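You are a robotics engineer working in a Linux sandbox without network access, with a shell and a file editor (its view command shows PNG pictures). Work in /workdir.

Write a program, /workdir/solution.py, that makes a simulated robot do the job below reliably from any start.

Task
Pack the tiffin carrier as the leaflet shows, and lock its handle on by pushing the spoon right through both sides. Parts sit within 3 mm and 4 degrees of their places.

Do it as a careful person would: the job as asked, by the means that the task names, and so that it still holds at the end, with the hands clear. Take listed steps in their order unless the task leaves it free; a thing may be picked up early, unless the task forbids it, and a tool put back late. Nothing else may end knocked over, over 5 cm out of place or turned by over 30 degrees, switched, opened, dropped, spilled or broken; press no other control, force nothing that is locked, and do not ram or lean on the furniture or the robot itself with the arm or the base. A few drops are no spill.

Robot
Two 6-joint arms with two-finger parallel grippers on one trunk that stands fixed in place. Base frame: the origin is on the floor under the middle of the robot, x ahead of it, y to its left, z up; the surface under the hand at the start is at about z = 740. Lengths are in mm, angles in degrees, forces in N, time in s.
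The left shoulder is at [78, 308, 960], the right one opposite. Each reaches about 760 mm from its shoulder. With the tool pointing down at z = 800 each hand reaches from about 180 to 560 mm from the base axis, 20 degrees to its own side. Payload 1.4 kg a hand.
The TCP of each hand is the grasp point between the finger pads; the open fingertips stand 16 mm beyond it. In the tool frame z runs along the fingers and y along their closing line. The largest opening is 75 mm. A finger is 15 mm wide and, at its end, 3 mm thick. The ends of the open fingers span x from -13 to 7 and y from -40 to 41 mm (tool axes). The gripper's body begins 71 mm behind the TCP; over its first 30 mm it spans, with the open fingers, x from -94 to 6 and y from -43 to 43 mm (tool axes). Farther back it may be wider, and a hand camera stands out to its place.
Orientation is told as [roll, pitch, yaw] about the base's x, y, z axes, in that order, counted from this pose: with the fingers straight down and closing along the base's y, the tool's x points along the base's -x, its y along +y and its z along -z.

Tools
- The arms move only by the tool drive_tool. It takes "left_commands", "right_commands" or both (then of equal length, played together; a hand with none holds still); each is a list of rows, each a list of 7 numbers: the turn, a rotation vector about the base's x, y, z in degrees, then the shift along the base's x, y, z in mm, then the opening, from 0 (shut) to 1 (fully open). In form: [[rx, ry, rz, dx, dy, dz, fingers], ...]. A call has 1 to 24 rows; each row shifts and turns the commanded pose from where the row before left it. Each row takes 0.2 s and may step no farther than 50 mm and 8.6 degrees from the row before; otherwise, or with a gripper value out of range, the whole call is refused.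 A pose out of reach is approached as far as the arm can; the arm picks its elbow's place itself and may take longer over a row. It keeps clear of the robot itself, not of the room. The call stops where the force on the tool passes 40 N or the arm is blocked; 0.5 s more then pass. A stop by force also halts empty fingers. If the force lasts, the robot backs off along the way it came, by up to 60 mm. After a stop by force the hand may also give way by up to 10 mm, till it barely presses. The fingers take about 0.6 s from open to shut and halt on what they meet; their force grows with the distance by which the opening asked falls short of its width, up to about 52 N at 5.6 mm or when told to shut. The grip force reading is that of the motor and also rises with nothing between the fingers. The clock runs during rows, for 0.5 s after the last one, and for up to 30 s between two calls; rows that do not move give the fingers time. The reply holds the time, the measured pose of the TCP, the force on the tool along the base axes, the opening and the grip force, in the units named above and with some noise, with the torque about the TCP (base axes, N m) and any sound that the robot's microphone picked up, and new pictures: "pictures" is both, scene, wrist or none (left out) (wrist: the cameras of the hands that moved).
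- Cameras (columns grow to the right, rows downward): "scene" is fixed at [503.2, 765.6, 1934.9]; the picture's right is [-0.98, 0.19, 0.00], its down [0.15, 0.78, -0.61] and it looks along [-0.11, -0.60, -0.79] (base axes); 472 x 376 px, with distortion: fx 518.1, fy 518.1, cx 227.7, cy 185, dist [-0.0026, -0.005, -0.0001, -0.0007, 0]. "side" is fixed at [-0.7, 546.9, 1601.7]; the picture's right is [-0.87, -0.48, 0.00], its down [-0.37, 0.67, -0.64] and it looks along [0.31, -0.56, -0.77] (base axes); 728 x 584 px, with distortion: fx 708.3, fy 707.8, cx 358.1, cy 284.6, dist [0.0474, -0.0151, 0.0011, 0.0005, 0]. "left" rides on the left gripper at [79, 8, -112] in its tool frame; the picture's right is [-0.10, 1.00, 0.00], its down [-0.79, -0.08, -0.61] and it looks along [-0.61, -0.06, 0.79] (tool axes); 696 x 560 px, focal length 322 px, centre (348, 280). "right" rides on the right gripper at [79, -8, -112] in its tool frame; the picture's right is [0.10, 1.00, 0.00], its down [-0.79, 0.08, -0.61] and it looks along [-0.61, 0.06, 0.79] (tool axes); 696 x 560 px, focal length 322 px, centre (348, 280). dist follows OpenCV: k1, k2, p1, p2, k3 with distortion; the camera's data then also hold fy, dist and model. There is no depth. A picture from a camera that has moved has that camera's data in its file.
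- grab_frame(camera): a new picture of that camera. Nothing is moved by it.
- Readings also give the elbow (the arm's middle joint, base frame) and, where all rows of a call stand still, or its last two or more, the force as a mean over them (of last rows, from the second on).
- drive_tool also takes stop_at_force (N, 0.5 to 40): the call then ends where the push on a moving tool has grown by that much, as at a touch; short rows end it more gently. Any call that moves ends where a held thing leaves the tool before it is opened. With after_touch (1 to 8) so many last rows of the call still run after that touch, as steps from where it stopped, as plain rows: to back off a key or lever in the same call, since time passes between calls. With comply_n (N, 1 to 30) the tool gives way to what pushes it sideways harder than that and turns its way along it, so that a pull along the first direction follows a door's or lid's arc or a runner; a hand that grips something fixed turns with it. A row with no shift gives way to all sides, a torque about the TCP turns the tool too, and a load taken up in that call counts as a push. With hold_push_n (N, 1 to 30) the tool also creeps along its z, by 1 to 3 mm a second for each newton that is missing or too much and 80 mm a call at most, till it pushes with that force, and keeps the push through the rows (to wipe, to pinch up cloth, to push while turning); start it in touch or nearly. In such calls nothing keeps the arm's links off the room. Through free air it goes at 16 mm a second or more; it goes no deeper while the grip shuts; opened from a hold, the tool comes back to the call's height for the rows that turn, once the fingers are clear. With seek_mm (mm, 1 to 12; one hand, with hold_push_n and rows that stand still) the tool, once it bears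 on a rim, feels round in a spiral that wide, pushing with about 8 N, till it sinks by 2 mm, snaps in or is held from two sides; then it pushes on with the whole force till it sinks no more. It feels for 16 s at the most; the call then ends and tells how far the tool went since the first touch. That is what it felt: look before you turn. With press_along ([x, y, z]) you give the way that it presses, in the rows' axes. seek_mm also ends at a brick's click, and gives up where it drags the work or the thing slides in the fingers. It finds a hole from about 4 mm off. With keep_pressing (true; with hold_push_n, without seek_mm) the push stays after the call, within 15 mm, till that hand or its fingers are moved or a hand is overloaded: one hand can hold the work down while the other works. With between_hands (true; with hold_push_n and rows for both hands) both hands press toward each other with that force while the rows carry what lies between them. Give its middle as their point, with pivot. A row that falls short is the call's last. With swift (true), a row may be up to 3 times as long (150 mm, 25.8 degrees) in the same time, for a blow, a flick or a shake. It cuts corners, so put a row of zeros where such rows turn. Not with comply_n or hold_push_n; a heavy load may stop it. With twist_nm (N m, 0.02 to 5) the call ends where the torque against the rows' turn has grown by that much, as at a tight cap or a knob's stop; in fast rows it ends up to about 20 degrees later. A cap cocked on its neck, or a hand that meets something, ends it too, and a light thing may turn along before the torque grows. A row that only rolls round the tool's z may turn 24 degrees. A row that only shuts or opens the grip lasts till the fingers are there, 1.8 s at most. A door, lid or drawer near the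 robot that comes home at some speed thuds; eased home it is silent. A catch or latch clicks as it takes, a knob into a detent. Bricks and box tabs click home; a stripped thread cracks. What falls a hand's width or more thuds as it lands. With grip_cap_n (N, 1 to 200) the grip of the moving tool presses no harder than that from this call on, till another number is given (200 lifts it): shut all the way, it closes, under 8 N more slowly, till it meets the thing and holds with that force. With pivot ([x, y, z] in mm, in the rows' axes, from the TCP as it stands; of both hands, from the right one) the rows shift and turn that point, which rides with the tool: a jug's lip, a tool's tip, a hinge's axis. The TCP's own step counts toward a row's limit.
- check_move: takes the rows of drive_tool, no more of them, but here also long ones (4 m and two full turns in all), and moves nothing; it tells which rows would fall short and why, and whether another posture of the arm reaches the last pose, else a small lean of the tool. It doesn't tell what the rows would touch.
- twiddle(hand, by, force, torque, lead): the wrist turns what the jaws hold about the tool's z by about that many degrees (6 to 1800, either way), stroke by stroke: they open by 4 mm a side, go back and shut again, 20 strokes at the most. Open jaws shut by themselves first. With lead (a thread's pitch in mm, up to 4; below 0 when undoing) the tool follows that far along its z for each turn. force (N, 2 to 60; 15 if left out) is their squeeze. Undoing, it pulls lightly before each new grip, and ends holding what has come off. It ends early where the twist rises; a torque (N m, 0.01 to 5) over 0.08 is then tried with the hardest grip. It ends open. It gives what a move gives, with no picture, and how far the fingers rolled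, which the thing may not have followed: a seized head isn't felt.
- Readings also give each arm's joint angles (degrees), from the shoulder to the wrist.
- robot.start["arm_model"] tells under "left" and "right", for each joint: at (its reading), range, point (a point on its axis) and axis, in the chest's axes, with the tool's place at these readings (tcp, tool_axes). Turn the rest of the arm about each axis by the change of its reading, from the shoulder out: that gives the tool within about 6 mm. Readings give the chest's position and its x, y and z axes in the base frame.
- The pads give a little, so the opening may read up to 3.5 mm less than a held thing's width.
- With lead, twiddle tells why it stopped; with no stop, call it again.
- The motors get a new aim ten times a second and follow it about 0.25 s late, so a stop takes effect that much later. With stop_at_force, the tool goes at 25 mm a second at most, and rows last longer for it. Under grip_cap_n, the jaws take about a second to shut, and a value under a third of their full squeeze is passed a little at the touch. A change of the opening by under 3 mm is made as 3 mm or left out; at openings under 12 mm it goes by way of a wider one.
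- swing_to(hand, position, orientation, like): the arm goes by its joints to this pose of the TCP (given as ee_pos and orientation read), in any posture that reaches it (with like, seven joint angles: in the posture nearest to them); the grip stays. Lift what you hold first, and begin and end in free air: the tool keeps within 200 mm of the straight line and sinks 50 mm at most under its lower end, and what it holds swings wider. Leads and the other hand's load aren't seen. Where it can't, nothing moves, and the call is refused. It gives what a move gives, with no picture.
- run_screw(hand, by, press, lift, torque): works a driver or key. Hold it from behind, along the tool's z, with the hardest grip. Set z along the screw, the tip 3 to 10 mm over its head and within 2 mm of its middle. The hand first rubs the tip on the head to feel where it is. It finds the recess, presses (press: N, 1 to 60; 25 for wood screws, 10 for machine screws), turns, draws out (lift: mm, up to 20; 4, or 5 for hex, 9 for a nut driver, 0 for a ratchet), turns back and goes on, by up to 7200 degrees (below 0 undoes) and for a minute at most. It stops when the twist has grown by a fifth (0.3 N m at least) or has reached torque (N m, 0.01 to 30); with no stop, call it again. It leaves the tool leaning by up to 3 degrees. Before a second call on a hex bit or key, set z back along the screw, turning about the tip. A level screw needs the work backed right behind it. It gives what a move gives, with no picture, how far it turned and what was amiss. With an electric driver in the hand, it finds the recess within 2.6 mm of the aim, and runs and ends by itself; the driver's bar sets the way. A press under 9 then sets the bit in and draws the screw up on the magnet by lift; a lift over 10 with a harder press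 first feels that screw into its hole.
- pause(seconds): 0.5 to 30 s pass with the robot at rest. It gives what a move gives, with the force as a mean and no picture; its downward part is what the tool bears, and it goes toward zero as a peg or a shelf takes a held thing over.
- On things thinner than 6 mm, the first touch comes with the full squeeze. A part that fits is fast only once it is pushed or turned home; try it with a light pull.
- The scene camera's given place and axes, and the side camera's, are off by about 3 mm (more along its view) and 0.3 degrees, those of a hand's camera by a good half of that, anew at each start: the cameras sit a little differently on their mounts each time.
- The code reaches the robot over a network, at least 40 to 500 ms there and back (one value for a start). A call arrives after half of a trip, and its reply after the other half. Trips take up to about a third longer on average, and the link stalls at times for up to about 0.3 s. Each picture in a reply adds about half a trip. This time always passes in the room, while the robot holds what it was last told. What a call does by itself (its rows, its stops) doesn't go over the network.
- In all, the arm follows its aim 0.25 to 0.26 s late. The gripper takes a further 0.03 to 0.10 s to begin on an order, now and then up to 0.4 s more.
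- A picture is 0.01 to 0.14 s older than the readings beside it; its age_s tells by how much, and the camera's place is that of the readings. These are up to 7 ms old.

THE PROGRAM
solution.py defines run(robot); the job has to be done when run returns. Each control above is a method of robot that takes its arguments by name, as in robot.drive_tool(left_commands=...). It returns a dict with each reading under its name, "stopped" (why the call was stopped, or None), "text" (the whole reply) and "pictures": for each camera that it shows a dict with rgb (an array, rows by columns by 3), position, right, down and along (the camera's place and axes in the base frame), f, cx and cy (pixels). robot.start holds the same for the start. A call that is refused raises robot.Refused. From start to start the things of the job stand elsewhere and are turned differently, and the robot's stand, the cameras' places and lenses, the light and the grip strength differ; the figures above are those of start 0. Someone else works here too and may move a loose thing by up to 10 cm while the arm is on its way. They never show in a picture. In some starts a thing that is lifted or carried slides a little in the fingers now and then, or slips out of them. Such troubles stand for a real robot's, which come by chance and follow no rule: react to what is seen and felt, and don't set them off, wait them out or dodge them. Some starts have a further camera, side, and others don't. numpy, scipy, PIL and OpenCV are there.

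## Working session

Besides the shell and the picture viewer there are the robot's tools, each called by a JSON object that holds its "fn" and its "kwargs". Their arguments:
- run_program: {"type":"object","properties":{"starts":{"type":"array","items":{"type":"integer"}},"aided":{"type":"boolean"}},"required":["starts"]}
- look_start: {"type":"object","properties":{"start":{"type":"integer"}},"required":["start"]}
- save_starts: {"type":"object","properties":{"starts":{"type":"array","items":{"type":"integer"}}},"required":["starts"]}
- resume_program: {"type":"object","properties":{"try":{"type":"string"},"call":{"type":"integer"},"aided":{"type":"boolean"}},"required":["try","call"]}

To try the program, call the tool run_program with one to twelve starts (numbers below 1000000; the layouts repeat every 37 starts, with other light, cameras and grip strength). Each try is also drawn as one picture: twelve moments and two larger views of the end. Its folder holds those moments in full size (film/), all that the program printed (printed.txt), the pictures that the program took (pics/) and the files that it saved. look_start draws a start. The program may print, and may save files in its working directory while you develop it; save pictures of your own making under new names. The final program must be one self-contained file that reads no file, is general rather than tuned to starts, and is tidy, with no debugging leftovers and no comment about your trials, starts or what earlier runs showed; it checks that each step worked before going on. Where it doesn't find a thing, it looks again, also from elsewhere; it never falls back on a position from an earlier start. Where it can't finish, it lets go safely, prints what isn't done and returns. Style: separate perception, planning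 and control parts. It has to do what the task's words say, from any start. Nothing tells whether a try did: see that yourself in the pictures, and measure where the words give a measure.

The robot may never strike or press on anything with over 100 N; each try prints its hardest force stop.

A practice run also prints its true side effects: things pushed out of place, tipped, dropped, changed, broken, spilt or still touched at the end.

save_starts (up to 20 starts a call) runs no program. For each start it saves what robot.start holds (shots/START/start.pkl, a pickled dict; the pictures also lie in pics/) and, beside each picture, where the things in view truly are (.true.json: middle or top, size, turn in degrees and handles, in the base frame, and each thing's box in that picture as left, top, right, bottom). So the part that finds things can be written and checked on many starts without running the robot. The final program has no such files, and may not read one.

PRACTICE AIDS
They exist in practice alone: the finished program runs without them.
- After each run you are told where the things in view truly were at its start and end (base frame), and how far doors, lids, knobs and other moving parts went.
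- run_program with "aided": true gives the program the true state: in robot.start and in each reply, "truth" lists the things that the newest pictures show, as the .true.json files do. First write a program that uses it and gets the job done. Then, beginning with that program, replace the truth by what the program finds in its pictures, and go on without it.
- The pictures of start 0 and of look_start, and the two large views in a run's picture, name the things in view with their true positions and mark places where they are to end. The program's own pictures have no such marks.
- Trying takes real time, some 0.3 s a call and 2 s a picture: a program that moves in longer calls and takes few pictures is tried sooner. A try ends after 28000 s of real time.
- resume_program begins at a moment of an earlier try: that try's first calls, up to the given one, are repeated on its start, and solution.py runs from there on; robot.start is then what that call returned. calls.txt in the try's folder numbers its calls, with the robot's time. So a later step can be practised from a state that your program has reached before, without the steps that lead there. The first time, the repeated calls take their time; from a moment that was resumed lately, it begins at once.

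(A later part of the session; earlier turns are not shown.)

{"fn": "run_program", "kwargs": {"starts": [151,152,153,154,155,156,157,158,159,160,161,162]}}

```text
start 151: the program ran to its end; ended at 827 s after 441 calls; force stops 0; side effects: none; picture: runs/032_start151/film.png
truly, at the start (base frame, mm): tiffin frame middle [403.0, -142.0, 846.0], turned -95.0 degrees; rice tin middle [295.0, 146.0, 762.0], turned -6.0 degrees; spinach tin middle [247.0, -231.0, 762.0], turned -94.0 degrees; bean tin middle [490.0, 28.0, 762.0], turned -65.0 degrees; empty tin middle [486.0, -413.0, 762.0], turned 144.0 degrees; curd cup middle [236.0, -398.0, 753.0], turned -87.0 degrees; pickle cup middle [291.0, -108.0, 753.0], turned 81.0 degrees; tiffin lid middle [275.0, 4.0, 753.0], turned -88.0 degrees; tiffin handle middle [640.0, 170.0, 774.0], turned 25.0 degrees; locking spoon middle [530.0, -217.0, 760.0], turned -100.0 degrees; spoon rest middle [532.0, -205.0, 750.0], turned -100.0 degrees
truly, at the end (base frame, mm): tiffin frame middle [418.0, -142.0, 846.0], turned -132.0 degrees; rice tin middle [418.0, -141.0, 770.0], turned 2.0 degrees; spinach tin middle [418.0, -141.0, 809.0], turned -119.0 degrees; bean tin middle [417.0, -140.0, 848.0], turned -118.0 degrees; empty tin middle [417.0, -140.0, 887.0], turned -174.0 degrees; curd cup middle [433.0, -123.0, 885.0], turned 46.0 degrees; pickle cup middle [401.0, -159.0, 885.0], turned 19.0 degrees; tiffin lid middle [417.0, -140.0, 917.0], turned -130.0 degrees; tiffin handle middle [418.0, -142.0, 954.0], turned 48.0 degrees; locking spoon middle [407.0, -155.0, 931.0], turned -133.0 degrees; spoon rest middle [532.0, -205.0, 750.0], turned -100.0 degrees
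The carrier is packed and its handle is locked on.

start 152: the program ran to its end; ended at 1151 s after 487 calls; force stops 0; side effects: none; picture: runs/032_start152/film.png
truly, at the start (base frame, mm): tiffin frame middle [399.0, -22.0, 846.0], turned -89.0 degrees; rice tin middle [264.0, 231.0, 762.0], turned -70.0 degrees; spinach tin middle [260.0, -108.0, 762.0], turned -85.0 degrees; bean tin middle [505.0, 113.0, 762.0], turned -97.0 degrees; empty tin middle [425.0, -167.0, 762.0], turned -88.0 degrees; curd cup middle [219.0, -277.0, 753.0], turned -73.0 degrees; pickle cup middle [304.0, -203.0, 753.0], turned 91.0 degrees; tiffin lid middle [260.0, 84.0, 753.0], turned -78.0 degrees; tiffin handle middle [448.0, 239.0, 774.0], turned 30.0 degrees; locking spoon middle [544.0, -165.0, 760.0], turned -88.0 degrees; spoon rest middle [544.0, -153.0, 750.0], turned -88.0 degrees; tiffin leaflet middle [679.0, -41.0, 873.0], turned -91.0 degrees
truly, at the end (base frame, mm): tiffin frame middle [400.0, -21.0, 846.0], turned -89.0 degrees; rice tin middle [401.0, -20.0, 770.0], turned -48.0 degrees; spinach tin middle [401.0, -20.0, 809.0], turned 3.0 degrees; bean tin middle [402.0, -20.0, 848.0], turned -91.0 degrees; empty tin middle [401.0, -21.0, 887.0], turned -86.0 degrees; curd cup middle [399.0, 2.0, 885.0], turned -93.0 degrees; pickle cup middle [401.0, -43.0, 885.0], turned 75.0 degrees; tiffin lid middle [401.0, -21.0, 917.0], turned -173.0 degrees; tiffin handle middle [400.0, -21.0, 954.0], turned -89.0 degrees; locking spoon middle [401.0, -37.0, 931.0], turned -89.0 degrees; spoon rest middle [544.0, -153.0, 750.0], turned -88.0 degrees
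The carrier is packed and its handle is locked on.

start 153: the program ran to its end; ended at 1341 s after 604 calls; force stops 0; side effects: none; picture: runs/032_start153/film.png
truly, at the start (base frame, mm): tiffin frame middle [526.0, 7.0, 846.0], turned -90.0 degrees; rice tin middle [391.0, 207.0, 762.0], turned 43.0 degrees; spinach tin middle [325.0, -139.0, 762.0], turned 176.0 degrees; bean tin middle [542.0, 154.0, 762.0], turned -88.0 degrees; empty tin middle [492.0, -156.0, 762.0], turned 129.0 degrees; curd cup middle [561.0, -333.0, 753.0], turned 152.0 degrees; pickle cup middle [365.0, -278.0, 753.0], turned -45.0 degrees; tiffin lid middle [383.0, 16.0, 753.0], turned -93.0 degrees; tiffin handle middle [568.0, 265.0, 774.0], turned -158.0 degrees; locking spoon middle [629.0, -136.0, 760.0], turned -95.0 degrees; spoon rest middle [630.0, -124.0, 750.0], turned -95.0 degrees
truly, at the end (base frame, mm): tiffin frame middle [437.0, -41.0, 846.0], turned -123.0 degrees; rice tin middle [438.0, -41.0, 770.0], turned -55.0 degrees; spinach tin middle [439.0, -41.0, 809.0], turned 166.0 degrees; bean tin middle [439.0, -42.0, 848.0], turned -123.0 degrees; empty tin middle [439.0, -41.0, 887.0], turned 177.0 degrees; curd cup middle [451.0, -20.0, 885.0], turned -152.0 degrees; pickle cup middle [426.0, -61.0, 885.0], turned 12.0 degrees; tiffin lid middle [439.0, -40.0, 917.0], turned -98.0 degrees; tiffin handle middle [438.0, -40.0, 954.0], turned -122.0 degrees; locking spoon middle [429.0, -57.0, 931.0], turned -123.0 degrees
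The carrier is packed and its handle is locked on.

start 154: the program ran to its end; ended at 1051 s after 486 calls; force stops 0; side effects: none; picture: runs/032_start154/film.png
truly, at the start (base frame, mm): tiffin frame middle [462.0, -30.0, 846.0], turned -80.0 degrees; rice tin middle [321.0, 219.0, 762.0], turned -81.0 degrees; spinach tin middle [314.0, -201.0, 762.0], turned 6.0 degrees; bean tin middle [543.0, 168.0, 762.0], turned -4.0 degrees; empty tin middle [446.0, -171.0, 762.0], turned -95.0 degrees; curd cup middle [394.0, -382.0, 753.0], turned -55.0 degrees; pickle cup middle [472.0, -295.0, 753.0], turned -31.0 degrees; tiffin lid middle [311.0, 30.0, 753.0], turned 2.0 degrees; tiffin handle middle [429.0, 247.0, 774.0], turned -93.0 degrees; locking spoon middle [572.0, -119.0, 760.0], turned -86.0 degrees; spoon rest middle [571.0, -106.0, 750.0], turned -86.0 degrees; tiffin leaflet middle [720.0, -51.0, 873.0], turned -92.0 degrees
truly, at the end (base frame, mm): tiffin frame middle [433.0, -41.0, 846.0], turned -124.0 degrees; rice tin middle [433.0, -40.0, 770.0], turned 119.0 degrees; spinach tin middle [433.0, -39.0, 809.0], turned -1.0 degrees; bean tin middle [433.0, -39.0, 848.0], turned -48.0 degrees; empty tin middle [434.0, -39.0, 887.0], turned -63.0 degrees; curd cup middle [445.0, -20.0, 885.0], turned 91.0 degrees; pickle cup middle [420.0, -60.0, 885.0], turned 26.0 degrees; tiffin lid middle [433.0, -39.0, 917.0], turned -26.0 degrees; tiffin handle middle [434.0, -40.0, 954.0], turned -124.0 degrees; locking spoon middle [424.0, -56.0, 931.0], turned -124.0 degrees; spoon rest middle [571.0, -106.0, 750.0], turned -86.0 degrees
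The carrier is packed and its handle is locked on.

start 155: the program ran to its end; ended at 1008 s after 446 calls; force stops 0; side effects: none; picture: runs/032_start155/film.png
truly, at the start (base frame, mm): tiffin frame middle [385.0, -87.0, 846.0], turned -96.0 degrees; rice tin middle [316.0, 75.0, 762.0], turned 178.0 degrees; spinach tin middle [263.0, -282.0, 762.0], turned 165.0 degrees; bean tin middle [458.0, 53.0, 762.0], turned -5.0 degrees; empty tin middle [399.0, -232.0, 762.0], turned 93.0 degrees; curd cup middle [273.0, -397.0, 753.0], turned -171.0 degrees; pickle cup middle [443.0, -454.0, 753.0], turned -52.0 degrees; tiffin lid middle [230.0, -134.0, 753.0], turned 88.0 degrees; tiffin handle middle [565.0, 163.0, 774.0], turned -12.0 degrees; locking spoon middle [507.0, -187.0, 760.0], turned -101.0 degrees; spoon rest middle [510.0, -175.0, 750.0], turned -101.0 degrees; tiffin leaflet middle [663.0, -182.0, 873.0], turned -88.0 degrees
truly, at the end (base frame, mm): tiffin frame middle [385.0, -87.0, 846.0], turned -96.0 degrees; rice tin middle [384.0, -88.0, 770.0], turned -146.0 degrees; spinach tin middle [385.0, -87.0, 809.0], turned -25.0 degrees; bean tin middle [385.0, -87.0, 848.0], turned -6.0 degrees; empty tin middle [385.0, -88.0, 887.0], turned 136.0 degrees; curd cup middle [388.0, -64.0, 885.0], turned 6.0 degrees; pickle cup middle [382.0, -111.0, 885.0], turned 8.0 degrees; tiffin lid middle [384.0, -88.0, 917.0], turned 162.0 degrees; tiffin handle middle [385.0, -87.0, 954.0], turned -96.0 degrees; locking spoon middle [383.0, -102.0, 931.0], turned -96.0 degrees; spoon rest middle [510.0, -175.0, 750.0], turned -101.0 degrees; tiffin leaflet middle [663.0, -182.0, 873.0], turned -88.0 degrees
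The carrier is packed and its handle is locked on.

start 156: the program ran to its end; ended at 1040 s after 484 calls; force stops 0; side effects: none; picture: runs/032_start156/film.png
truly, at the start (base frame, mm): tiffin frame middle [462.0, -107.0, 846.0], turned -82.0 degrees; rice tin middle [338.0, 81.0, 762.0], turned -27.0 degrees; spinach tin middle [303.0, -326.0, 762.0], turned 82.0 degrees; bean tin middle [533.0, 37.0, 762.0], turned 100.0 degrees; empty tin middle [470.0, -263.0, 762.0], turned -14.0 degrees; curd cup middle [334.0, -436.0, 753.0], turned 87.0 degrees; pickle cup middle [583.0, -456.0, 753.0], turned -33.0 degrees; tiffin lid middle [320.0, -62.0, 753.0], turned -179.0 degrees; tiffin handle middle [507.0, 167.0, 774.0], turned 43.0 degrees; locking spoon middle [584.0, -189.0, 760.0], turned -91.0 degrees; spoon rest middle [584.0, -176.0, 750.0], turned -91.0 degrees
truly, at the end (base frame, mm): tiffin frame middle [432.0, -138.0, 846.0], turned -134.0 degrees; rice tin middle [432.0, -137.0, 770.0], turned 15.0 degrees; spinach tin middle [432.0, -136.0, 809.0], turned 180.0 degrees; bean tin middle [432.0, -136.0, 848.0], turned 70.0 degrees; empty tin middle [432.0, -136.0, 887.0], turned 34.0 degrees; pickle cup middle [416.0, -154.0, 885.0], turned 64.0 degrees; tiffin lid middle [432.0, -136.0, 917.0], turned 149.0 degrees; tiffin handle middle [432.0, -137.0, 954.0], turned 46.0 degrees; locking spoon middle [421.0, -149.0, 931.0], turned -134.0 degrees; spoon rest middle [584.0, -176.0, 750.0], turned -91.0 degrees
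The carrier is packed and its handle is locked on.

start 157: the program ran to its end; ended at 1157 s after 515 calls; force stops 0; side effects: none; picture: runs/032_start157/film.png
truly, at the start (base frame, mm): tiffin frame middle [417.0, -12.0, 846.0], turned -98.0 degrees; rice tin middle [277.0, 235.0, 762.0], turned 106.0 degrees; spinach tin middle [326.0, -185.0, 762.0], turned 73.0 degrees; bean tin middle [426.0, 138.0, 762.0], turned -95.0 degrees; empty tin middle [471.0, -302.0, 762.0], turned -83.0 degrees; curd cup middle [267.0, -304.0, 753.0], turned 91.0 degrees; pickle cup middle [279.0, -74.0, 753.0], turned -108.0 degrees; tiffin lid middle [264.0, 85.0, 753.0], turned -95.0 degrees; tiffin handle middle [560.0, 246.0, 774.0], turned -144.0 degrees; locking spoon middle [535.0, -121.0, 760.0], turned -90.0 degrees; spoon rest middle [535.0, -108.0, 750.0], turned -90.0 degrees; tiffin leaflet middle [681.0, -56.0, 873.0], turned -92.0 degrees
truly, at the end (base frame, mm): tiffin frame middle [417.0, -10.0, 846.0], turned -98.0 degrees; rice tin middle [417.0, -9.0, 770.0], turned 49.0 degrees; spinach tin middle [417.0, -10.0, 809.0], turned 105.0 degrees; bean tin middle [417.0, -11.0, 848.0], turned -108.0 degrees; empty tin middle [417.0, -10.0, 887.0], turned -17.0 degrees; curd cup middle [420.0, 13.0, 885.0], turned -113.0 degrees; pickle cup middle [414.0, -32.0, 885.0], turned -127.0 degrees; tiffin lid middle [417.0, -10.0, 917.0], turned -129.0 degrees; tiffin handle middle [418.0, -10.0, 954.0], turned 82.0 degrees; locking spoon middle [417.0, -27.0, 931.0], turned -98.0 degrees; spoon rest middle [535.0, -108.0, 750.0], turned -90.0 degrees
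The carrier is packed and its handle is locked on.

start 158: the program ran to its end; ended at 1138 s after 577 calls; force stops 0; side effects: none; picture: runs/032_start158/film.png
truly, at the start (base frame, mm): tiffin frame middle [464.0, 2.0, 846.0], turned -87.0 degrees; rice tin middle [341.0, 243.0, 762.0], turned -90.0 degrees; spinach tin middle [276.0, -65.0, 762.0], turned 8.0 degrees; bean tin middle [485.0, 152.0, 762.0], turned -91.0 degrees; empty tin middle [394.0, -212.0, 762.0], turned 79.0 degrees; curd cup middle [279.0, -240.0, 753.0], turned 126.0 degrees; pickle cup middle [419.0, -318.0, 753.0], turned -75.0 degrees; tiffin lid middle [301.0, 97.0, 753.0], turned 87.0 degrees; tiffin handle middle [593.0, 230.0, 774.0], turned 101.0 degrees; locking spoon middle [562.0, -182.0, 760.0], turned -97.0 degrees; spoon rest middle [563.0, -170.0, 750.0], turned -97.0 degrees; tiffin leaflet middle [714.0, -87.0, 873.0], turned -89.0 degrees
truly, at the end (base frame, mm): tiffin frame middle [401.0, -41.0, 846.0], turned -117.0 degrees; rice tin middle [402.0, -41.0, 770.0], turned 134.0 degrees; spinach tin middle [401.0, -42.0, 809.0], turned 0.0 degrees; bean tin middle [402.0, -41.0, 848.0], turned -135.0 degrees; empty tin middle [402.0, -41.0, 887.0], turned 78.0 degrees; curd cup middle [412.0, -20.0, 885.0], turned -100.0 degrees; pickle cup middle [391.0, -63.0, 885.0], turned -12.0 degrees; tiffin lid middle [401.0, -41.0, 917.0], turned 61.0 degrees; tiffin handle middle [402.0, -41.0, 954.0], turned -117.0 degrees; locking spoon middle [393.0, -57.0, 931.0], turned -117.0 degrees; spoon rest middle [563.0, -170.0, 750.0], turned -97.0 degrees
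The carrier is packed and its handle is locked on.

start 159: the program ran to its end; ended at 1123 s after 493 calls; force stops 0; side effects: none; picture: runs/032_start159/film.png
truly, at the start (base frame, mm): tiffin frame middle [409.0, -141.0, 846.0], turned -109.0 degrees; rice tin middle [286.0, 134.0, 762.0], turned -98.0 degrees; spinach tin middle [240.0, -192.0, 762.0], turned 141.0 degrees; bean tin middle [458.0, 147.0, 762.0], turned 91.0 degrees; empty tin middle [390.0, -303.0, 762.0], turned -98.0 degrees; curd cup middle [245.0, -326.0, 753.0], turned 97.0 degrees; pickle cup middle [488.0, -409.0, 753.0], turned -149.0 degrees; tiffin lid middle [257.0, -22.0, 753.0], turned -94.0 degrees; tiffin handle middle [521.0, -12.0, 774.0], turned -95.0 degrees; locking spoon middle [526.0, -211.0, 760.0], turned -82.0 degrees; spoon rest middle [524.0, -199.0, 750.0], turned -82.0 degrees; tiffin leaflet middle [678.0, -131.0, 873.0], turned -92.0 degrees
truly, at the end (base frame, mm): tiffin frame middle [408.0, -144.0, 846.0], turned -109.0 degrees; rice tin middle [409.0, -144.0, 770.0], turned -77.0 degrees; spinach tin middle [409.0, -144.0, 809.0], turned -68.0 degrees; bean tin middle [408.0, -145.0, 848.0], turned 46.0 degrees; empty tin middle [408.0, -145.0, 887.0], turned -99.0 degrees; curd cup middle [416.0, -120.0, 885.0], turned -101.0 degrees; pickle cup middle [401.0, -168.0, 885.0], turned -93.0 degrees; tiffin lid middle [408.0, -144.0, 917.0], turned -158.0 degrees; tiffin handle middle [409.0, -143.0, 954.0], turned -109.0 degrees; locking spoon middle [403.0, -160.0, 931.0], turned -108.0 degrees; spoon rest middle [524.0, -199.0, 750.0], turned -82.0 degrees
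The carrier is packed and its handle is locked on.

start 160: the program ran to its end; ended at 1026 s after 521 calls; force stops 0; side effects: none; picture: runs/032_start160/film.png
truly, at the start (base frame, mm): tiffin frame middle [395.0, -39.0, 846.0], turned 92.0 degrees; rice tin middle [262.0, 229.0, 762.0], turned 47.0 degrees; spinach tin middle [246.0, -114.0, 762.0], turned 161.0 degrees; bean tin middle [495.0, 141.0, 762.0], turned 19.0 degrees; empty tin middle [492.0, -306.0, 762.0], turned -118.0 degrees; curd cup middle [241.0, -235.0, 753.0], turned -9.0 degrees; pickle cup middle [341.0, -288.0, 753.0], turned -104.0 degrees; tiffin lid middle [253.0, 56.0, 753.0], turned -20.0 degrees; tiffin handle middle [454.0, 273.0, 774.0], turned -8.0 degrees; locking spoon middle [534.0, -110.0, 760.0], turned -85.0 degrees; spoon rest middle [533.0, -98.0, 750.0], turned -85.0 degrees
truly, at the end (base frame, mm): tiffin frame middle [397.0, -39.0, 846.0], turned 64.0 degrees; rice tin middle [398.0, -39.0, 770.0], turned -144.0 degrees; spinach tin middle [398.0, -39.0, 809.0], turned -134.0 degrees; bean tin middle [398.0, -39.0, 848.0], turned -28.0 degrees; empty tin middle [398.0, -39.0, 887.0], turned -79.0 degrees; curd cup middle [408.0, -18.0, 885.0], turned -71.0 degrees; pickle cup middle [387.0, -61.0, 885.0], turned -40.0 degrees; tiffin lid middle [398.0, -38.0, 917.0], turned -81.0 degrees; tiffin handle middle [398.0, -38.0, 954.0], turned 64.0 degrees; locking spoon middle [391.0, -55.0, 931.0], turned -116.0 degrees; spoon rest middle [533.0, -98.0, 750.0], turned -85.0 degrees
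The carrier is packed and its handle is locked on.

start 161: the program ran to its end; ended at 1120 s after 524 calls; force stops 0; side effects: none; picture: runs/032_start161/film.png
truly, at the start (base frame, mm): tiffin frame middle [411.0, -29.0, 846.0], turned 164.0 degrees; rice tin middle [252.0, 247.0, 762.0], turned -9.0 degrees; spinach tin middle [444.0, -325.0, 762.0], turned -152.0 degrees; bean tin middle [401.0, 180.0, 762.0], turned -100.0 degrees; empty tin middle [384.0, -179.0, 762.0], turned -91.0 degrees; curd cup middle [232.0, -37.0, 753.0], turned -32.0 degrees; pickle cup middle [311.0, -279.0, 753.0], turned -144.0 degrees; tiffin lid middle [242.0, 110.0, 753.0], turned -97.0 degrees; tiffin handle middle [576.0, 234.0, 774.0], turned 22.0 degrees; locking spoon middle [523.0, -113.0, 760.0], turned -86.0 degrees; spoon rest middle [522.0, -100.0, 750.0], turned -86.0 degrees; tiffin leaflet middle [667.0, -64.0, 873.0], turned -92.0 degrees
truly, at the end (base frame, mm): tiffin frame middle [393.0, -29.0, 846.0], turned -116.0 degrees; rice tin middle [394.0, -29.0, 770.0], turned -66.0 degrees; spinach tin middle [394.0, -28.0, 809.0], turned -97.0 degrees; bean tin middle [394.0, -29.0, 848.0], turned 174.0 degrees; empty tin middle [394.0, -29.0, 887.0], turned -110.0 degrees; curd cup middle [403.0, -7.0, 885.0], turned -18.0 degrees; pickle cup middle [383.0, -50.0, 885.0], turned -80.0 degrees; tiffin lid middle [394.0, -29.0, 917.0], turned -144.0 degrees; tiffin handle middle [393.0, -28.0, 954.0], turned 64.0 degrees; locking spoon middle [386.0, -45.0, 931.0], turned -117.0 degrees; spoon rest middle [522.0, -100.0, 750.0], turned -86.0 degrees
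The carrier is packed and its handle is locked on.

start 162: the program ran to its end; ended at 1144 s after 582 calls; force stops 0; side effects: none; picture: runs/032_start162/film.png
truly, at the start (base frame, mm): tiffin frame middle [502.0, -61.0, 846.0], turned -99.0 degrees; rice tin middle [393.0, 194.0, 762.0], turned -80.0 degrees; spinach tin middle [350.0, -113.0, 762.0], turned -75.0 degrees; bean tin middle [530.0, 111.0, 762.0], turned -90.0 degrees; empty tin middle [519.0, -229.0, 762.0], turned 17.0 degrees; curd cup middle [452.0, -407.0, 753.0], turned -172.0 degrees; pickle cup middle [368.0, -269.0, 753.0], turned -47.0 degrees; tiffin lid middle [352.0, 52.0, 753.0], turned 175.0 degrees; tiffin handle middle [570.0, 223.0, 774.0], turned -11.0 degrees; locking spoon middle [620.0, -177.0, 760.0], turned -90.0 degrees; spoon rest middle [620.0, -165.0, 750.0], turned -90.0 degrees
truly, at the end (base frame, mm): tiffin frame middle [411.0, -92.0, 846.0], turned -126.0 degrees; rice tin middle [412.0, -93.0, 770.0], turned 156.0 degrees; spinach tin middle [411.0, -92.0, 809.0], turned -53.0 degrees; bean tin middle [412.0, -92.0, 848.0], turned -137.0 degrees; empty tin middle [413.0, -92.0, 887.0], turned 38.0 degrees; pickle cup middle [398.0, -111.0, 885.0], turned -2.0 degrees; tiffin lid middle [412.0, -91.0, 917.0], turned 160.0 degrees; tiffin handle middle [412.0, -91.0, 954.0], turned 54.0 degrees; locking spoon middle [401.0, -106.0, 931.0], turned -126.0 degrees
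The carrier is packed and its handle is locked on.
```

```bash
cd /workdir; dev/ov 32; cp -r src /tmp/src_run32; cp -r src dev/src_run32; sed -n 1,60p src/10_geometry.py; grep -n "^# [A-Z].*:" src/*.py | cut -c1-120; grep -n -i -E "start [0-9]|trial|earlier run|debug|truth|todo" src/*.py | cut -c1-140
```

```text
151: 267 !lid ;
152: 205 !pick;294 !curd;
153: 216 !empt;248 !empt;284 pickle cup ?;304 pickle cup ?;329 !pick;
154: 235 !pick;297 !curd;
155: 198 !pick;
156: 127 SLIP;275 SLIP;
157: 213 !pick;285 !curd;312 !curd;
158: 125 SLIP;261 !pick;292 !pick;370 SLIP;548 !spoo;
159:  97 bean tin ?;251 !pick;465 !spoo;
160: 245 SLIP;285 !curd;387 SLIP;
161:  41 rice tin ?;200 !empt;497 !spoo;
162: 151 SLIP;503 !spoo;527 !spoo;556 !spoo;
"""Packs the tiffin carrier and locks its handle on with the spoon.

Perception fits outline models of the parts to the hand cameras' pictures; one
Kalman filter holds the places of the parts and the errors of both arms.
Planning searches for grasps and paths that are in reach and clear of the room.
Control drives the soft arms along them and checks each step by sight.

Lengths are in mm and angles in degrees. Poses are 4 x 4 matrices. A twist is
a small turn and shift [rx, ry, rz, dx, dy, dz], with the turn in radians.
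"""
import collections
import contextlib
import functools
import itertools
import math

import cv2
import numpy as np
from scipy.linalg import block_diag
from scipy.ndimage import gaussian_filter
from scipy.spatial import ConvexHull, cKDTree
from scipy.spatial.transform import Rotation

# =============================================================================
# Geometry
# =============================================================================

DEG = np.pi / 180
UP = np.array([0.0, 0.0, 1.0])
FINGERS_DOWN = np.diag([-1.0, 1.0, -1.0, 1.0])


def pose(shift=(0, 0, 0), turn=(0, 0, 0)):
    """The pose with this origin and this rotation vector."""
    result = np.eye(4)
    result[:3, :3] = cv2.Rodrigues(np.asarray(turn, float) * DEG)[0]
    result[:3, 3] = shift
    return result


def yawed(angle):
    return pose(turn=(0, 0, angle))


def shifted(place, shift):
    """The pose moved along the base axes."""
    result = place.copy()
    result[..., :3, 3] += shift
    return result


def inverse(place):
    result = np.eye(4)
    result[:3, :3] = place[:3, :3].T
    result[:3, 3] = -place[:3, 3] @ place[:3, :3]
    return result


def apply(place, points):
    return np.asarray(points, float) @ place[:3, :3].T + place[:3, 3]
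src/20_shapes.py:61:# A way to rest on the table: the pose, the patches that then show, and the range of turns.
src/20_shapes.py:153:# A finger's cross-sections in the tool's axes: z, least x, greatest x, thickness.
src/30_estimate.py:3:# Perception: the estimate of where the arms and the things are
src/40_vision.py:3:# Perception: finding things in the hand cameras' pictures
src/60_hand.py:4:# Control: one hand
src/65_moves.py:4:# Control: picking a thing up and putting it in its place
src/70_job.py:4:# Control: the job
src/40_vision.py:545:        start, trials = self.saved(), [(0, self.saved())]
src/40_vision.py:553:            trials.append((evidence - 0.03 * surprise, self.saved()))
src/40_vision.py:555:        self.restore(max(trials, key=lambda trial: trial[0])[1])
```

{"fn": "run_program", "kwargs": {"starts": [163,164,165,166,167,168,169,170,171,172,173,174]}}

```text
start 163: the program ran to its end; ended at 830 s after 399 calls; force stops 0; side effects: none; picture: runs/033_start163/film.png
truly, at the start (base frame, mm): tiffin frame middle [514.0, -91.0, 846.0], turned -91.0 degrees; rice tin middle [377.0, 125.0, 762.0], turned 39.0 degrees; spinach tin middle [375.0, -238.0, 762.0], turned 68.0 degrees; bean tin middle [535.0, 40.0, 762.0], turned -90.0 degrees; empty tin middle [523.0, -245.0, 762.0], turned -90.0 degrees; curd cup middle [391.0, -450.0, 753.0], turned 132.0 degrees; pickle cup middle [355.0, -359.0, 753.0], turned -82.0 degrees; tiffin lid middle [363.0, -39.0, 753.0], turned 29.0 degrees; tiffin handle middle [591.0, 155.0, 774.0], turned 175.0 degrees; locking spoon middle [620.0, -286.0, 760.0], turned -87.0 degrees
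truly, at the end (base frame, mm): tiffin frame middle [469.0, -118.0, 846.0], turned -131.0 degrees; rice tin middle [469.0, -119.0, 770.0], turned 8.0 degrees; spinach tin middle [470.0, -118.0, 809.0], turned 46.0 degrees; bean tin middle [469.0, -118.0, 848.0], turned -104.0 degrees; empty tin middle [469.0, -118.0, 887.0], turned -43.0 degrees; curd cup middle [484.0, -102.0, 885.0], turned -98.0 degrees; pickle cup middle [454.0, -136.0, 885.0], turned -25.0 degrees; tiffin lid middle [470.0, -119.0, 917.0], turned 7.0 degrees; tiffin handle middle [470.0, -118.0, 954.0], turned -131.0 degrees; locking spoon middle [459.0, -130.0, 931.0], turned -131.0 degrees; spoon rest middle [619.0, -274.0, 750.0], turned -87.0 degrees
The carrier is packed and its handle is locked on.

start 164: the program ran to its end; ended at 1223 s after 506 calls; force stops 0; side effects: none; picture: runs/033_start164/film.png
truly, at the start (base frame, mm): tiffin frame middle [453.0, -72.0, 846.0], turned -95.0 degrees; rice tin middle [405.0, 139.0, 762.0], turned 177.0 degrees; spinach tin middle [294.0, -209.0, 762.0], turned -95.0 degrees; bean tin middle [542.0, 97.0, 762.0], turned -166.0 degrees; empty tin middle [432.0, -241.0, 762.0], turned 92.0 degrees; curd cup middle [538.0, -376.0, 753.0], turned 142.0 degrees; pickle cup middle [379.0, -394.0, 753.0], turned -77.0 degrees; tiffin lid middle [311.0, -49.0, 753.0], turned 91.0 degrees; tiffin handle middle [562.0, 202.0, 774.0], turned -9.0 degrees; locking spoon middle [555.0, -110.0, 760.0], turned -90.0 degrees; spoon rest middle [555.0, -98.0, 750.0], turned -90.0 degrees
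truly, at the end (base frame, mm): tiffin frame middle [438.0, -84.0, 846.0], turned -124.0 degrees; rice tin middle [438.0, -84.0, 770.0], turned 155.0 degrees; spinach tin middle [438.0, -84.0, 809.0], turned -110.0 degrees; bean tin middle [439.0, -84.0, 848.0], turned 131.0 degrees; empty tin middle [439.0, -84.0, 887.0], turned 83.0 degrees; curd cup middle [451.0, -65.0, 885.0], turned -151.0 degrees; pickle cup middle [424.0, -104.0, 885.0], turned -20.0 degrees; tiffin lid middle [439.0, -83.0, 917.0], turned 52.0 degrees; tiffin handle middle [438.0, -83.0, 954.0], turned 57.0 degrees; locking spoon middle [428.0, -99.0, 931.0], turned -124.0 degrees; spoon rest middle [555.0, -98.0, 750.0], turned -90.0 degrees
The carrier is packed and its handle is locked on.

start 165: the program ran to its end; ended at 965 s after 493 calls; force stops 0; side effects: none; picture: runs/033_start165/film.png
truly, at the start (base frame, mm): tiffin frame middle [398.0, -142.0, 846.0], turned 99.0 degrees; rice tin middle [242.0, 148.0, 762.0], turned -91.0 degrees; spinach tin middle [238.0, -213.0, 762.0], turned 154.0 degrees; bean tin middle [485.0, 54.0, 762.0], turned -7.0 degrees; empty tin middle [409.0, -286.0, 762.0], turned -96.0 degrees; curd cup middle [530.0, -421.0, 753.0], turned 15.0 degrees; pickle cup middle [335.0, -465.0, 753.0], turned 49.0 degrees; tiffin lid middle [249.0, -65.0, 753.0], turned -92.0 degrees; tiffin handle middle [365.0, 75.0, 774.0], turned -106.0 degrees; locking spoon middle [510.0, -230.0, 760.0], turned -90.0 degrees; spoon rest middle [510.0, -218.0, 750.0], turned -90.0 degrees; tiffin leaflet middle [672.0, -82.0, 873.0], turned -90.0 degrees
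truly, at the end (base frame, mm): tiffin frame middle [395.0, -142.0, 846.0], turned 47.0 degrees; rice tin middle [395.0, -142.0, 770.0], turned -108.0 degrees; spinach tin middle [395.0, -141.0, 809.0], turned -159.0 degrees; bean tin middle [395.0, -142.0, 848.0], turned 38.0 degrees; empty tin middle [395.0, -142.0, 887.0], turned -3.0 degrees; curd cup middle [410.0, -126.0, 885.0], turned 68.0 degrees; pickle cup middle [378.0, -160.0, 885.0], turned -176.0 degrees; tiffin lid middle [395.0, -142.0, 917.0], turned -165.0 degrees; tiffin handle middle [396.0, -142.0, 954.0], turned -133.0 degrees; locking spoon middle [384.0, -156.0, 931.0], turned -133.0 degrees; spoon rest middle [510.0, -218.0, 750.0], turned -90.0 degrees
The carrier is packed and its handle is locked on.

start 166: the program ran to its end; ended at 950 s after 416 calls; force stops 0; side effects: none; picture: runs/033_start166/film.png
truly, at the start (base frame, mm): tiffin frame middle [402.0, -17.0, 846.0], turned -92.0 degrees; rice tin middle [269.0, 224.0, 762.0], turned -7.0 degrees; spinach tin middle [256.0, -87.0, 762.0], turned 167.0 degrees; bean tin middle [400.0, 178.0, 762.0], turned -91.0 degrees; empty tin middle [404.0, -175.0, 762.0], turned -85.0 degrees; curd cup middle [244.0, -310.0, 753.0], turned 171.0 degrees; pickle cup middle [490.0, -307.0, 753.0], turned 75.0 degrees; tiffin lid middle [264.0, 71.0, 753.0], turned 98.0 degrees; tiffin handle middle [656.0, 233.0, 774.0], turned 151.0 degrees; locking spoon middle [529.0, -135.0, 760.0], turned -92.0 degrees; spoon rest middle [529.0, -123.0, 750.0], turned -92.0 degrees; tiffin leaflet middle [675.0, -85.0, 873.0], turned -89.0 degrees
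truly, at the end (base frame, mm): tiffin frame middle [401.0, -18.0, 846.0], turned -92.0 degrees; rice tin middle [401.0, -19.0, 770.0], turned -79.0 degrees; spinach tin middle [401.0, -19.0, 809.0], turned -104.0 degrees; bean tin middle [401.0, -19.0, 848.0], turned -135.0 degrees; empty tin middle [401.0, -19.0, 887.0], turned -85.0 degrees; curd cup middle [401.0, 5.0, 885.0], turned -13.0 degrees; pickle cup middle [400.0, -44.0, 885.0], turned 164.0 degrees; tiffin lid middle [401.0, -19.0, 917.0], turned 71.0 degrees; tiffin handle middle [401.0, -17.0, 954.0], turned 89.0 degrees; locking spoon middle [400.0, -35.0, 931.0], turned -92.0 degrees; spoon rest middle [529.0, -123.0, 750.0], turned -92.0 degrees
The carrier is packed and its handle is locked on.

start 167: the program ran to its end; ended at 998 s after 479 calls; force stops 0; side effects: none; picture: runs/033_start167/film.png
truly, at the start (base frame, mm): tiffin frame middle [502.0, -17.0, 846.0], turned -99.0 degrees; rice tin middle [367.0, 237.0, 762.0], turned -73.0 degrees; spinach tin middle [346.0, -198.0, 762.0], turned 3.0 degrees; bean tin middle [546.0, 149.0, 762.0], turned -75.0 degrees; empty tin middle [503.0, -205.0, 762.0], turned -142.0 degrees; curd cup middle [410.0, -329.0, 753.0], turned 32.0 degrees; pickle cup middle [383.0, -35.0, 753.0], turned -176.0 degrees; tiffin lid middle [344.0, 83.0, 753.0], turned -90.0 degrees; tiffin handle middle [647.0, 241.0, 774.0], turned 89.0 degrees; locking spoon middle [639.0, -145.0, 760.0], turned -93.0 degrees; spoon rest middle [640.0, -132.0, 750.0], turned -93.0 degrees
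truly, at the end (base frame, mm): tiffin frame middle [428.0, -60.0, 846.0], turned -124.0 degrees; rice tin middle [428.0, -60.0, 770.0], turned 148.0 degrees; spinach tin middle [428.0, -60.0, 809.0], turned -20.0 degrees; bean tin middle [428.0, -60.0, 848.0], turned -108.0 degrees; empty tin middle [428.0, -60.0, 887.0], turned -175.0 degrees; curd cup middle [440.0, -39.0, 885.0], turned 149.0 degrees; pickle cup middle [416.0, -79.0, 885.0], turned 116.0 degrees; tiffin lid middle [428.0, -59.0, 917.0], turned -107.0 degrees; tiffin handle middle [428.0, -59.0, 954.0], turned -125.0 degrees; locking spoon middle [418.0, -74.0, 931.0], turned -125.0 degrees
The carrier is packed and its handle is locked on.

start 168: the program ran to its end; ended at 881 s after 447 calls; force stops 0; side effects: none; picture: runs/033_start168/film.png
truly, at the start (base frame, mm): tiffin frame middle [415.0, -154.0, 846.0], turned -96.0 degrees; rice tin middle [438.0, 28.0, 762.0], turned -92.0 degrees; spinach tin middle [274.0, -187.0, 762.0], turned -96.0 degrees; bean tin middle [256.0, 117.0, 762.0], turned 90.0 degrees; empty tin middle [229.0, -354.0, 762.0], turned 106.0 degrees; curd cup middle [462.0, -436.0, 753.0], turned -172.0 degrees; pickle cup middle [344.0, -347.0, 753.0], turned 121.0 degrees; tiffin lid middle [259.0, -28.0, 753.0], turned -95.0 degrees; tiffin handle middle [427.0, 144.0, 774.0], turned -8.0 degrees; locking spoon middle [517.0, -288.0, 760.0], turned -93.0 degrees; spoon rest middle [517.0, -276.0, 750.0], turned -93.0 degrees
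truly, at the end (base frame, mm): tiffin frame middle [419.0, -151.0, 846.0], turned -131.0 degrees; rice tin middle [419.0, -151.0, 770.0], turned -53.0 degrees; spinach tin middle [420.0, -152.0, 809.0], turned -56.0 degrees; bean tin middle [419.0, -151.0, 848.0], turned 62.0 degrees; empty tin middle [419.0, -151.0, 887.0], turned -85.0 degrees; curd cup middle [434.0, -133.0, 885.0], turned -63.0 degrees; pickle cup middle [403.0, -171.0, 885.0], turned -180.0 degrees; tiffin lid middle [419.0, -150.0, 917.0], turned -167.0 degrees; tiffin handle middle [420.0, -151.0, 954.0], turned 49.0 degrees; locking spoon middle [408.0, -164.0, 931.0], turned -132.0 degrees; spoon rest middle [517.0, -276.0, 750.0], turned -93.0 degrees
The carrier is packed and its handle is locked on.

start 169: the program ran to its end; ended at 931 s after 412 calls; force stops 0; side effects: none; picture: runs/033_start169/film.png
truly, at the start (base frame, mm): tiffin frame middle [438.0, -68.0, 846.0], turned -85.0 degrees; rice tin middle [343.0, 180.0, 762.0], turned -118.0 degrees; spinach tin middle [299.0, -205.0, 762.0], turned 179.0 degrees; bean tin middle [520.0, 89.0, 762.0], turned 105.0 degrees; empty tin middle [443.0, -308.0, 762.0], turned 15.0 degrees; curd cup middle [317.0, -305.0, 753.0], turned -2.0 degrees; pickle cup middle [266.0, -379.0, 753.0], turned 92.0 degrees; tiffin lid middle [277.0, -15.0, 753.0], turned 50.0 degrees; tiffin handle middle [536.0, 217.0, 774.0], turned 19.0 degrees; locking spoon middle [556.0, -127.0, 760.0], turned -90.0 degrees; spoon rest middle [556.0, -114.0, 750.0], turned -90.0 degrees
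truly, at the end (base frame, mm): tiffin frame middle [396.0, 4.0, 846.0], turned -85.0 degrees; rice tin middle [395.0, 5.0, 770.0], turned -121.0 degrees; spinach tin middle [396.0, 5.0, 809.0], turned -37.0 degrees; bean tin middle [397.0, 6.0, 848.0], turned 81.0 degrees; empty tin middle [396.0, 5.0, 887.0], turned 111.0 degrees; curd cup middle [393.0, 28.0, 885.0], turned 164.0 degrees; pickle cup middle [398.0, -19.0, 885.0], turned -83.0 degrees; tiffin lid middle [396.0, 4.0, 917.0], turned 65.0 degrees; tiffin handle middle [396.0, 5.0, 954.0], turned -85.0 degrees; locking spoon middle [398.0, -14.0, 931.0], turned -86.0 degrees; spoon rest middle [556.0, -114.0, 750.0], turned -90.0 degrees
The carrier is packed and its handle is locked on.

start 170: the program ran to its end; ended at 896 s after 437 calls; force stops 0; side effects: none; picture: runs/033_start170/film.png
truly, at the start (base frame, mm): tiffin frame middle [510.0, -121.0, 846.0], turned -104.0 degrees; rice tin middle [358.0, 117.0, 762.0], turned 119.0 degrees; spinach tin middle [361.0, -214.0, 762.0], turned -178.0 degrees; bean tin middle [582.0, 33.0, 762.0], turned -79.0 degrees; empty tin middle [517.0, -270.0, 762.0], turned -100.0 degrees; curd cup middle [632.0, -387.0, 753.0], turned -27.0 degrees; pickle cup middle [484.0, -450.0, 753.0], turned -132.0 degrees; tiffin lid middle [343.0, -34.0, 753.0], turned -2.0 degrees; tiffin handle middle [512.0, 161.0, 774.0], turned -6.0 degrees; locking spoon middle [620.0, -213.0, 760.0], turned -89.0 degrees; spoon rest middle [620.0, -201.0, 750.0], turned -89.0 degrees
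truly, at the end (base frame, mm): tiffin frame middle [451.0, -118.0, 846.0], turned -133.0 degrees; rice tin middle [451.0, -118.0, 770.0], turned 177.0 degrees; spinach tin middle [451.0, -118.0, 809.0], turned -150.0 degrees; bean tin middle [450.0, -118.0, 848.0], turned -98.0 degrees; empty tin middle [451.0, -117.0, 887.0], turned -79.0 degrees; curd cup middle [467.0, -101.0, 885.0], turned 31.0 degrees; pickle cup middle [434.0, -136.0, 885.0], turned -85.0 degrees; tiffin lid middle [452.0, -116.0, 917.0], turned -19.0 degrees; tiffin handle middle [451.0, -117.0, 954.0], turned 48.0 degrees; locking spoon middle [440.0, -130.0, 931.0], turned -133.0 degrees
The carrier is packed and its handle is locked on.

start 171: the program ran to its end; ended at 916 s after 415 calls; force stops 0; side effects: none; picture: runs/033_start171/film.png
truly, at the start (base frame, mm): tiffin frame middle [500.0, -12.0, 846.0], turned -77.0 degrees; rice tin middle [363.0, 152.0, 762.0], turned 80.0 degrees; spinach tin middle [468.0, -323.0, 762.0], turned 77.0 degrees; bean tin middle [520.0, 175.0, 762.0], turned 8.0 degrees; empty tin middle [476.0, -167.0, 762.0], turned -97.0 degrees; curd cup middle [355.0, -26.0, 753.0], turned 167.0 degrees; pickle cup middle [341.0, -321.0, 753.0], turned 132.0 degrees; tiffin lid middle [336.0, -162.0, 753.0], turned -170.0 degrees; tiffin handle middle [614.0, 103.0, 774.0], turned -89.0 degrees; locking spoon middle [637.0, -142.0, 760.0], turned -95.0 degrees; spoon rest middle [638.0, -130.0, 750.0], turned -95.0 degrees
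truly, at the end (base frame, mm): tiffin frame middle [410.0, -57.0, 846.0], turned -124.0 degrees; rice tin middle [409.0, -57.0, 770.0], turned -32.0 degrees; spinach tin middle [410.0, -57.0, 809.0], turned 134.0 degrees; bean tin middle [410.0, -56.0, 848.0], turned -41.0 degrees; empty tin middle [410.0, -56.0, 887.0], turned -51.0 degrees; curd cup middle [422.0, -38.0, 885.0], turned 155.0 degrees; pickle cup middle [395.0, -77.0, 885.0], turned -170.0 degrees; tiffin lid middle [410.0, -55.0, 917.0], turned 172.0 degrees; tiffin handle middle [410.0, -56.0, 954.0], turned -124.0 degrees; locking spoon middle [401.0, -72.0, 931.0], turned -124.0 degrees
The carrier is packed and its handle is locked on.

start 172: the program ran to its end; ended at 881 s after 458 calls; force stops 0; side effects: none; picture: runs/033_start172/film.png
truly, at the start (base frame, mm): tiffin frame middle [510.0, -62.0, 846.0], turned -80.0 degrees; rice tin middle [366.0, 211.0, 762.0], turned -147.0 degrees; spinach tin middle [391.0, -280.0, 762.0], turned 110.0 degrees; bean tin middle [534.0, 84.0, 762.0], turned -84.0 degrees; empty tin middle [573.0, -373.0, 762.0], turned 21.0 degrees; curd cup middle [518.0, -248.0, 753.0], turned 38.0 degrees; pickle cup middle [403.0, -401.0, 753.0], turned -88.0 degrees; tiffin lid middle [340.0, -23.0, 753.0], turned -90.0 degrees; tiffin handle middle [522.0, 225.0, 774.0], turned 41.0 degrees; locking spoon middle [615.0, -181.0, 760.0], turned -87.0 degrees; spoon rest middle [614.0, -169.0, 750.0], turned -87.0 degrees
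truly, at the end (base frame, mm): tiffin frame middle [449.0, -106.0, 846.0], turned -131.0 degrees; rice tin middle [449.0, -105.0, 770.0], turned 171.0 degrees; spinach tin middle [450.0, -105.0, 809.0], turned 118.0 degrees; bean tin middle [449.0, -105.0, 848.0], turned -111.0 degrees; empty tin middle [450.0, -105.0, 887.0], turned 55.0 degrees; curd cup middle [465.0, -88.0, 885.0], turned 76.0 degrees; pickle cup middle [434.0, -124.0, 885.0], turned -46.0 degrees; tiffin lid middle [450.0, -106.0, 917.0], turned -112.0 degrees; tiffin handle middle [450.0, -105.0, 954.0], turned 49.0 degrees; locking spoon middle [438.0, -119.0, 931.0], turned -132.0 degrees
The carrier is packed and its handle is locked on.

start 173: the program ran to its end; ended at 932 s after 418 calls; force stops 0; side effects: none; picture: runs/033_start173/film.png
truly, at the start (base frame, mm): tiffin frame middle [455.0, -141.0, 846.0], turned -94.0 degrees; rice tin middle [308.0, 18.0, 762.0], turned -85.0 degrees; spinach tin middle [300.0, -190.0, 762.0], turned 94.0 degrees; bean tin middle [502.0, 4.0, 762.0], turned -78.0 degrees; empty tin middle [453.0, -303.0, 762.0], turned -83.0 degrees; curd cup middle [565.0, -387.0, 753.0], turned 62.0 degrees; pickle cup middle [341.0, -329.0, 753.0], turned -84.0 degrees; tiffin lid middle [476.0, 157.0, 753.0], turned -153.0 degrees; tiffin handle middle [662.0, 177.0, 774.0], turned 162.0 degrees; locking spoon middle [559.0, -189.0, 760.0], turned -84.0 degrees; spoon rest middle [558.0, -176.0, 750.0], turned -84.0 degrees; tiffin leaflet middle [708.0, -116.0, 873.0], turned -89.0 degrees
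truly, at the end (base frame, mm): tiffin frame middle [458.0, -141.0, 846.0], turned -132.0 degrees; rice tin middle [457.0, -141.0, 770.0], turned -97.0 degrees; spinach tin middle [457.0, -142.0, 809.0], turned 72.0 degrees; bean tin middle [457.0, -142.0, 848.0], turned -86.0 degrees; empty tin middle [458.0, -142.0, 887.0], turned -103.0 degrees; curd cup middle [475.0, -124.0, 885.0], turned 121.0 degrees; pickle cup middle [442.0, -160.0, 885.0], turned -26.0 degrees; tiffin lid middle [459.0, -142.0, 917.0], turned -160.0 degrees; tiffin handle middle [458.0, -141.0, 954.0], turned -131.0 degrees; locking spoon middle [447.0, -154.0, 931.0], turned -132.0 degrees; spoon rest middle [558.0, -176.0, 750.0], turned -85.0 degrees
The carrier is packed and its handle is locked on.

start 174: the program ran to its end; ended at 826 s after 452 calls; force stops 0; side effects: none; picture: runs/033_start174/film.png
truly, at the start (base frame, mm): tiffin frame middle [471.0, -133.0, 846.0], turned -92.0 degrees; rice tin middle [305.0, 142.0, 762.0], turned 88.0 degrees; spinach tin middle [259.0, -229.0, 762.0], turned -111.0 degrees; bean tin middle [485.0, 21.0, 762.0], turned -3.0 degrees; empty tin middle [443.0, -329.0, 762.0], turned 152.0 degrees; curd cup middle [331.0, -429.0, 753.0], turned 85.0 degrees; pickle cup middle [429.0, -454.0, 753.0], turned 102.0 degrees; tiffin lid middle [310.0, -45.0, 753.0], turned -112.0 degrees; tiffin handle middle [440.0, 133.0, 774.0], turned -18.0 degrees; locking spoon middle [567.0, -204.0, 760.0], turned -91.0 degrees; spoon rest middle [567.0, -191.0, 750.0], turned -91.0 degrees
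truly, at the end (base frame, mm): tiffin frame middle [440.0, -149.0, 846.0], turned -133.0 degrees; rice tin middle [440.0, -148.0, 770.0], turned 26.0 degrees; spinach tin middle [440.0, -149.0, 809.0], turned -132.0 degrees; bean tin middle [440.0, -148.0, 848.0], turned -16.0 degrees; empty tin middle [440.0, -148.0, 887.0], turned -165.0 degrees; curd cup middle [455.0, -131.0, 885.0], turned -147.0 degrees; pickle cup middle [422.0, -166.0, 885.0], turned 171.0 degrees; tiffin lid middle [441.0, -149.0, 917.0], turned -154.0 degrees; tiffin handle middle [441.0, -148.0, 954.0], turned 47.0 degrees; locking spoon middle [429.0, -160.0, 931.0], turned -133.0 degrees; spoon rest middle [567.0, -191.0, 750.0], turned -91.0 degrees
The carrier is packed and its handle is locked on.
```

```bash
cd /workdir; dev/ov 33
```

```text
163: 
164: 209 !pick;265 !curd;424 spoon sticks in the slot.;480 !spoo;
165: 157 SLIP;283 !curd;466 !spoo;
166: 135 empty tin ?;
167: 281 SLIP;
168:  78 !rice;
169: 
170: 222 !pick;
171: 254 !curd;
172: 189 SLIP;198 pickle cup ?;428 !spoo;
173: 
174:  82 SLIP;208 SLIP;421 !spoo;
```

```bash
cd /workdir && ls src dev && wc -l src/* && grep -n "trial" src/*.py; cat dev/build.py
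```

```text
dev:
base0.py
big.py
build.py
cal0.pkl
cal0.py
cal1.py
col0.py
common.py
crop.py
det0.pkl
det0.py
det1.py
det2.py
ed.py
fin.py
fric.py
fs.py
ft.py
fz.py
hd.py
hooks.py
inh.py
lay.py
leaf.py
leaf2.py
lg
lib.py
lq
map0.py
map1.py
mass.py
met0.py
met1.py
met2.py
met3.py
met4.py
met5.py
met6.py
met7.py
mock.py
moves.py
ortho.py
ov
plan0.py
plan1.py
rat.py
rep.py
rp.py
rs.py
rv.py
show.py
sl.py
slips.py
sp.py
sr.py
sr2.py
src_run32
ss.py
st.py
sv.py
sv2.py
sv3.py
sv4.py
svc.py
svd.py
t.py
tab.py
tables.pkl
tb.py
tc.py
tc2.py
th.py
tile.py
tr.py
trunk.py
truth.py
view.py
x1.py
x2.py
x3.py
x4.py
x5.py
x6.py

src:
10_geometry.py
20_shapes.py
30_estimate.py
40_vision.py
50_planning.py
60_hand.py
65_moves.py
70_job.py
   258 src/10_geometry.py
   186 src/20_shapes.py
   222 src/30_estimate.py
   565 src/40_vision.py
   477 src/50_planning.py
   170 src/60_hand.py
   212 src/65_moves.py
   210 src/70_job.py
  2300 total
src/40_vision.py:545:        start, trials = self.saved(), [(0, self.saved())]
src/40_vision.py:553:            trials.append((evidence - 0.03 * surprise, self.saved()))
src/40_vision.py:555:        self.restore(max(trials, key=lambda trial: trial[0])[1])
import sys,glob,base64,zlib
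# build.py            -> final program;  build.py dev [extra.py] [state.pkl] -> with hooks
s=''.join(open(f).read() for f in sorted(glob.glob('/workdir/src/*.py'))).rstrip()+'\n'
if len(sys.argv)>1:
    for f in ['common.py']+sys.argv[2:]+['hooks.py']:
        s+='\n'+(f"STATE={base64.b64encode(zlib.compress(open(f,'rb').read()))!r}" if f.endswith('.pkl') else open('/workdir/dev/'+f).read())
open('/workdir/solution.py','w').write(s); compile(s,'solution.py','exec')
import shutil,time; shutil.copytree('/workdir/src',f'/tmp/bak/{int(time.time())}',dirs_exist_ok=True)
```

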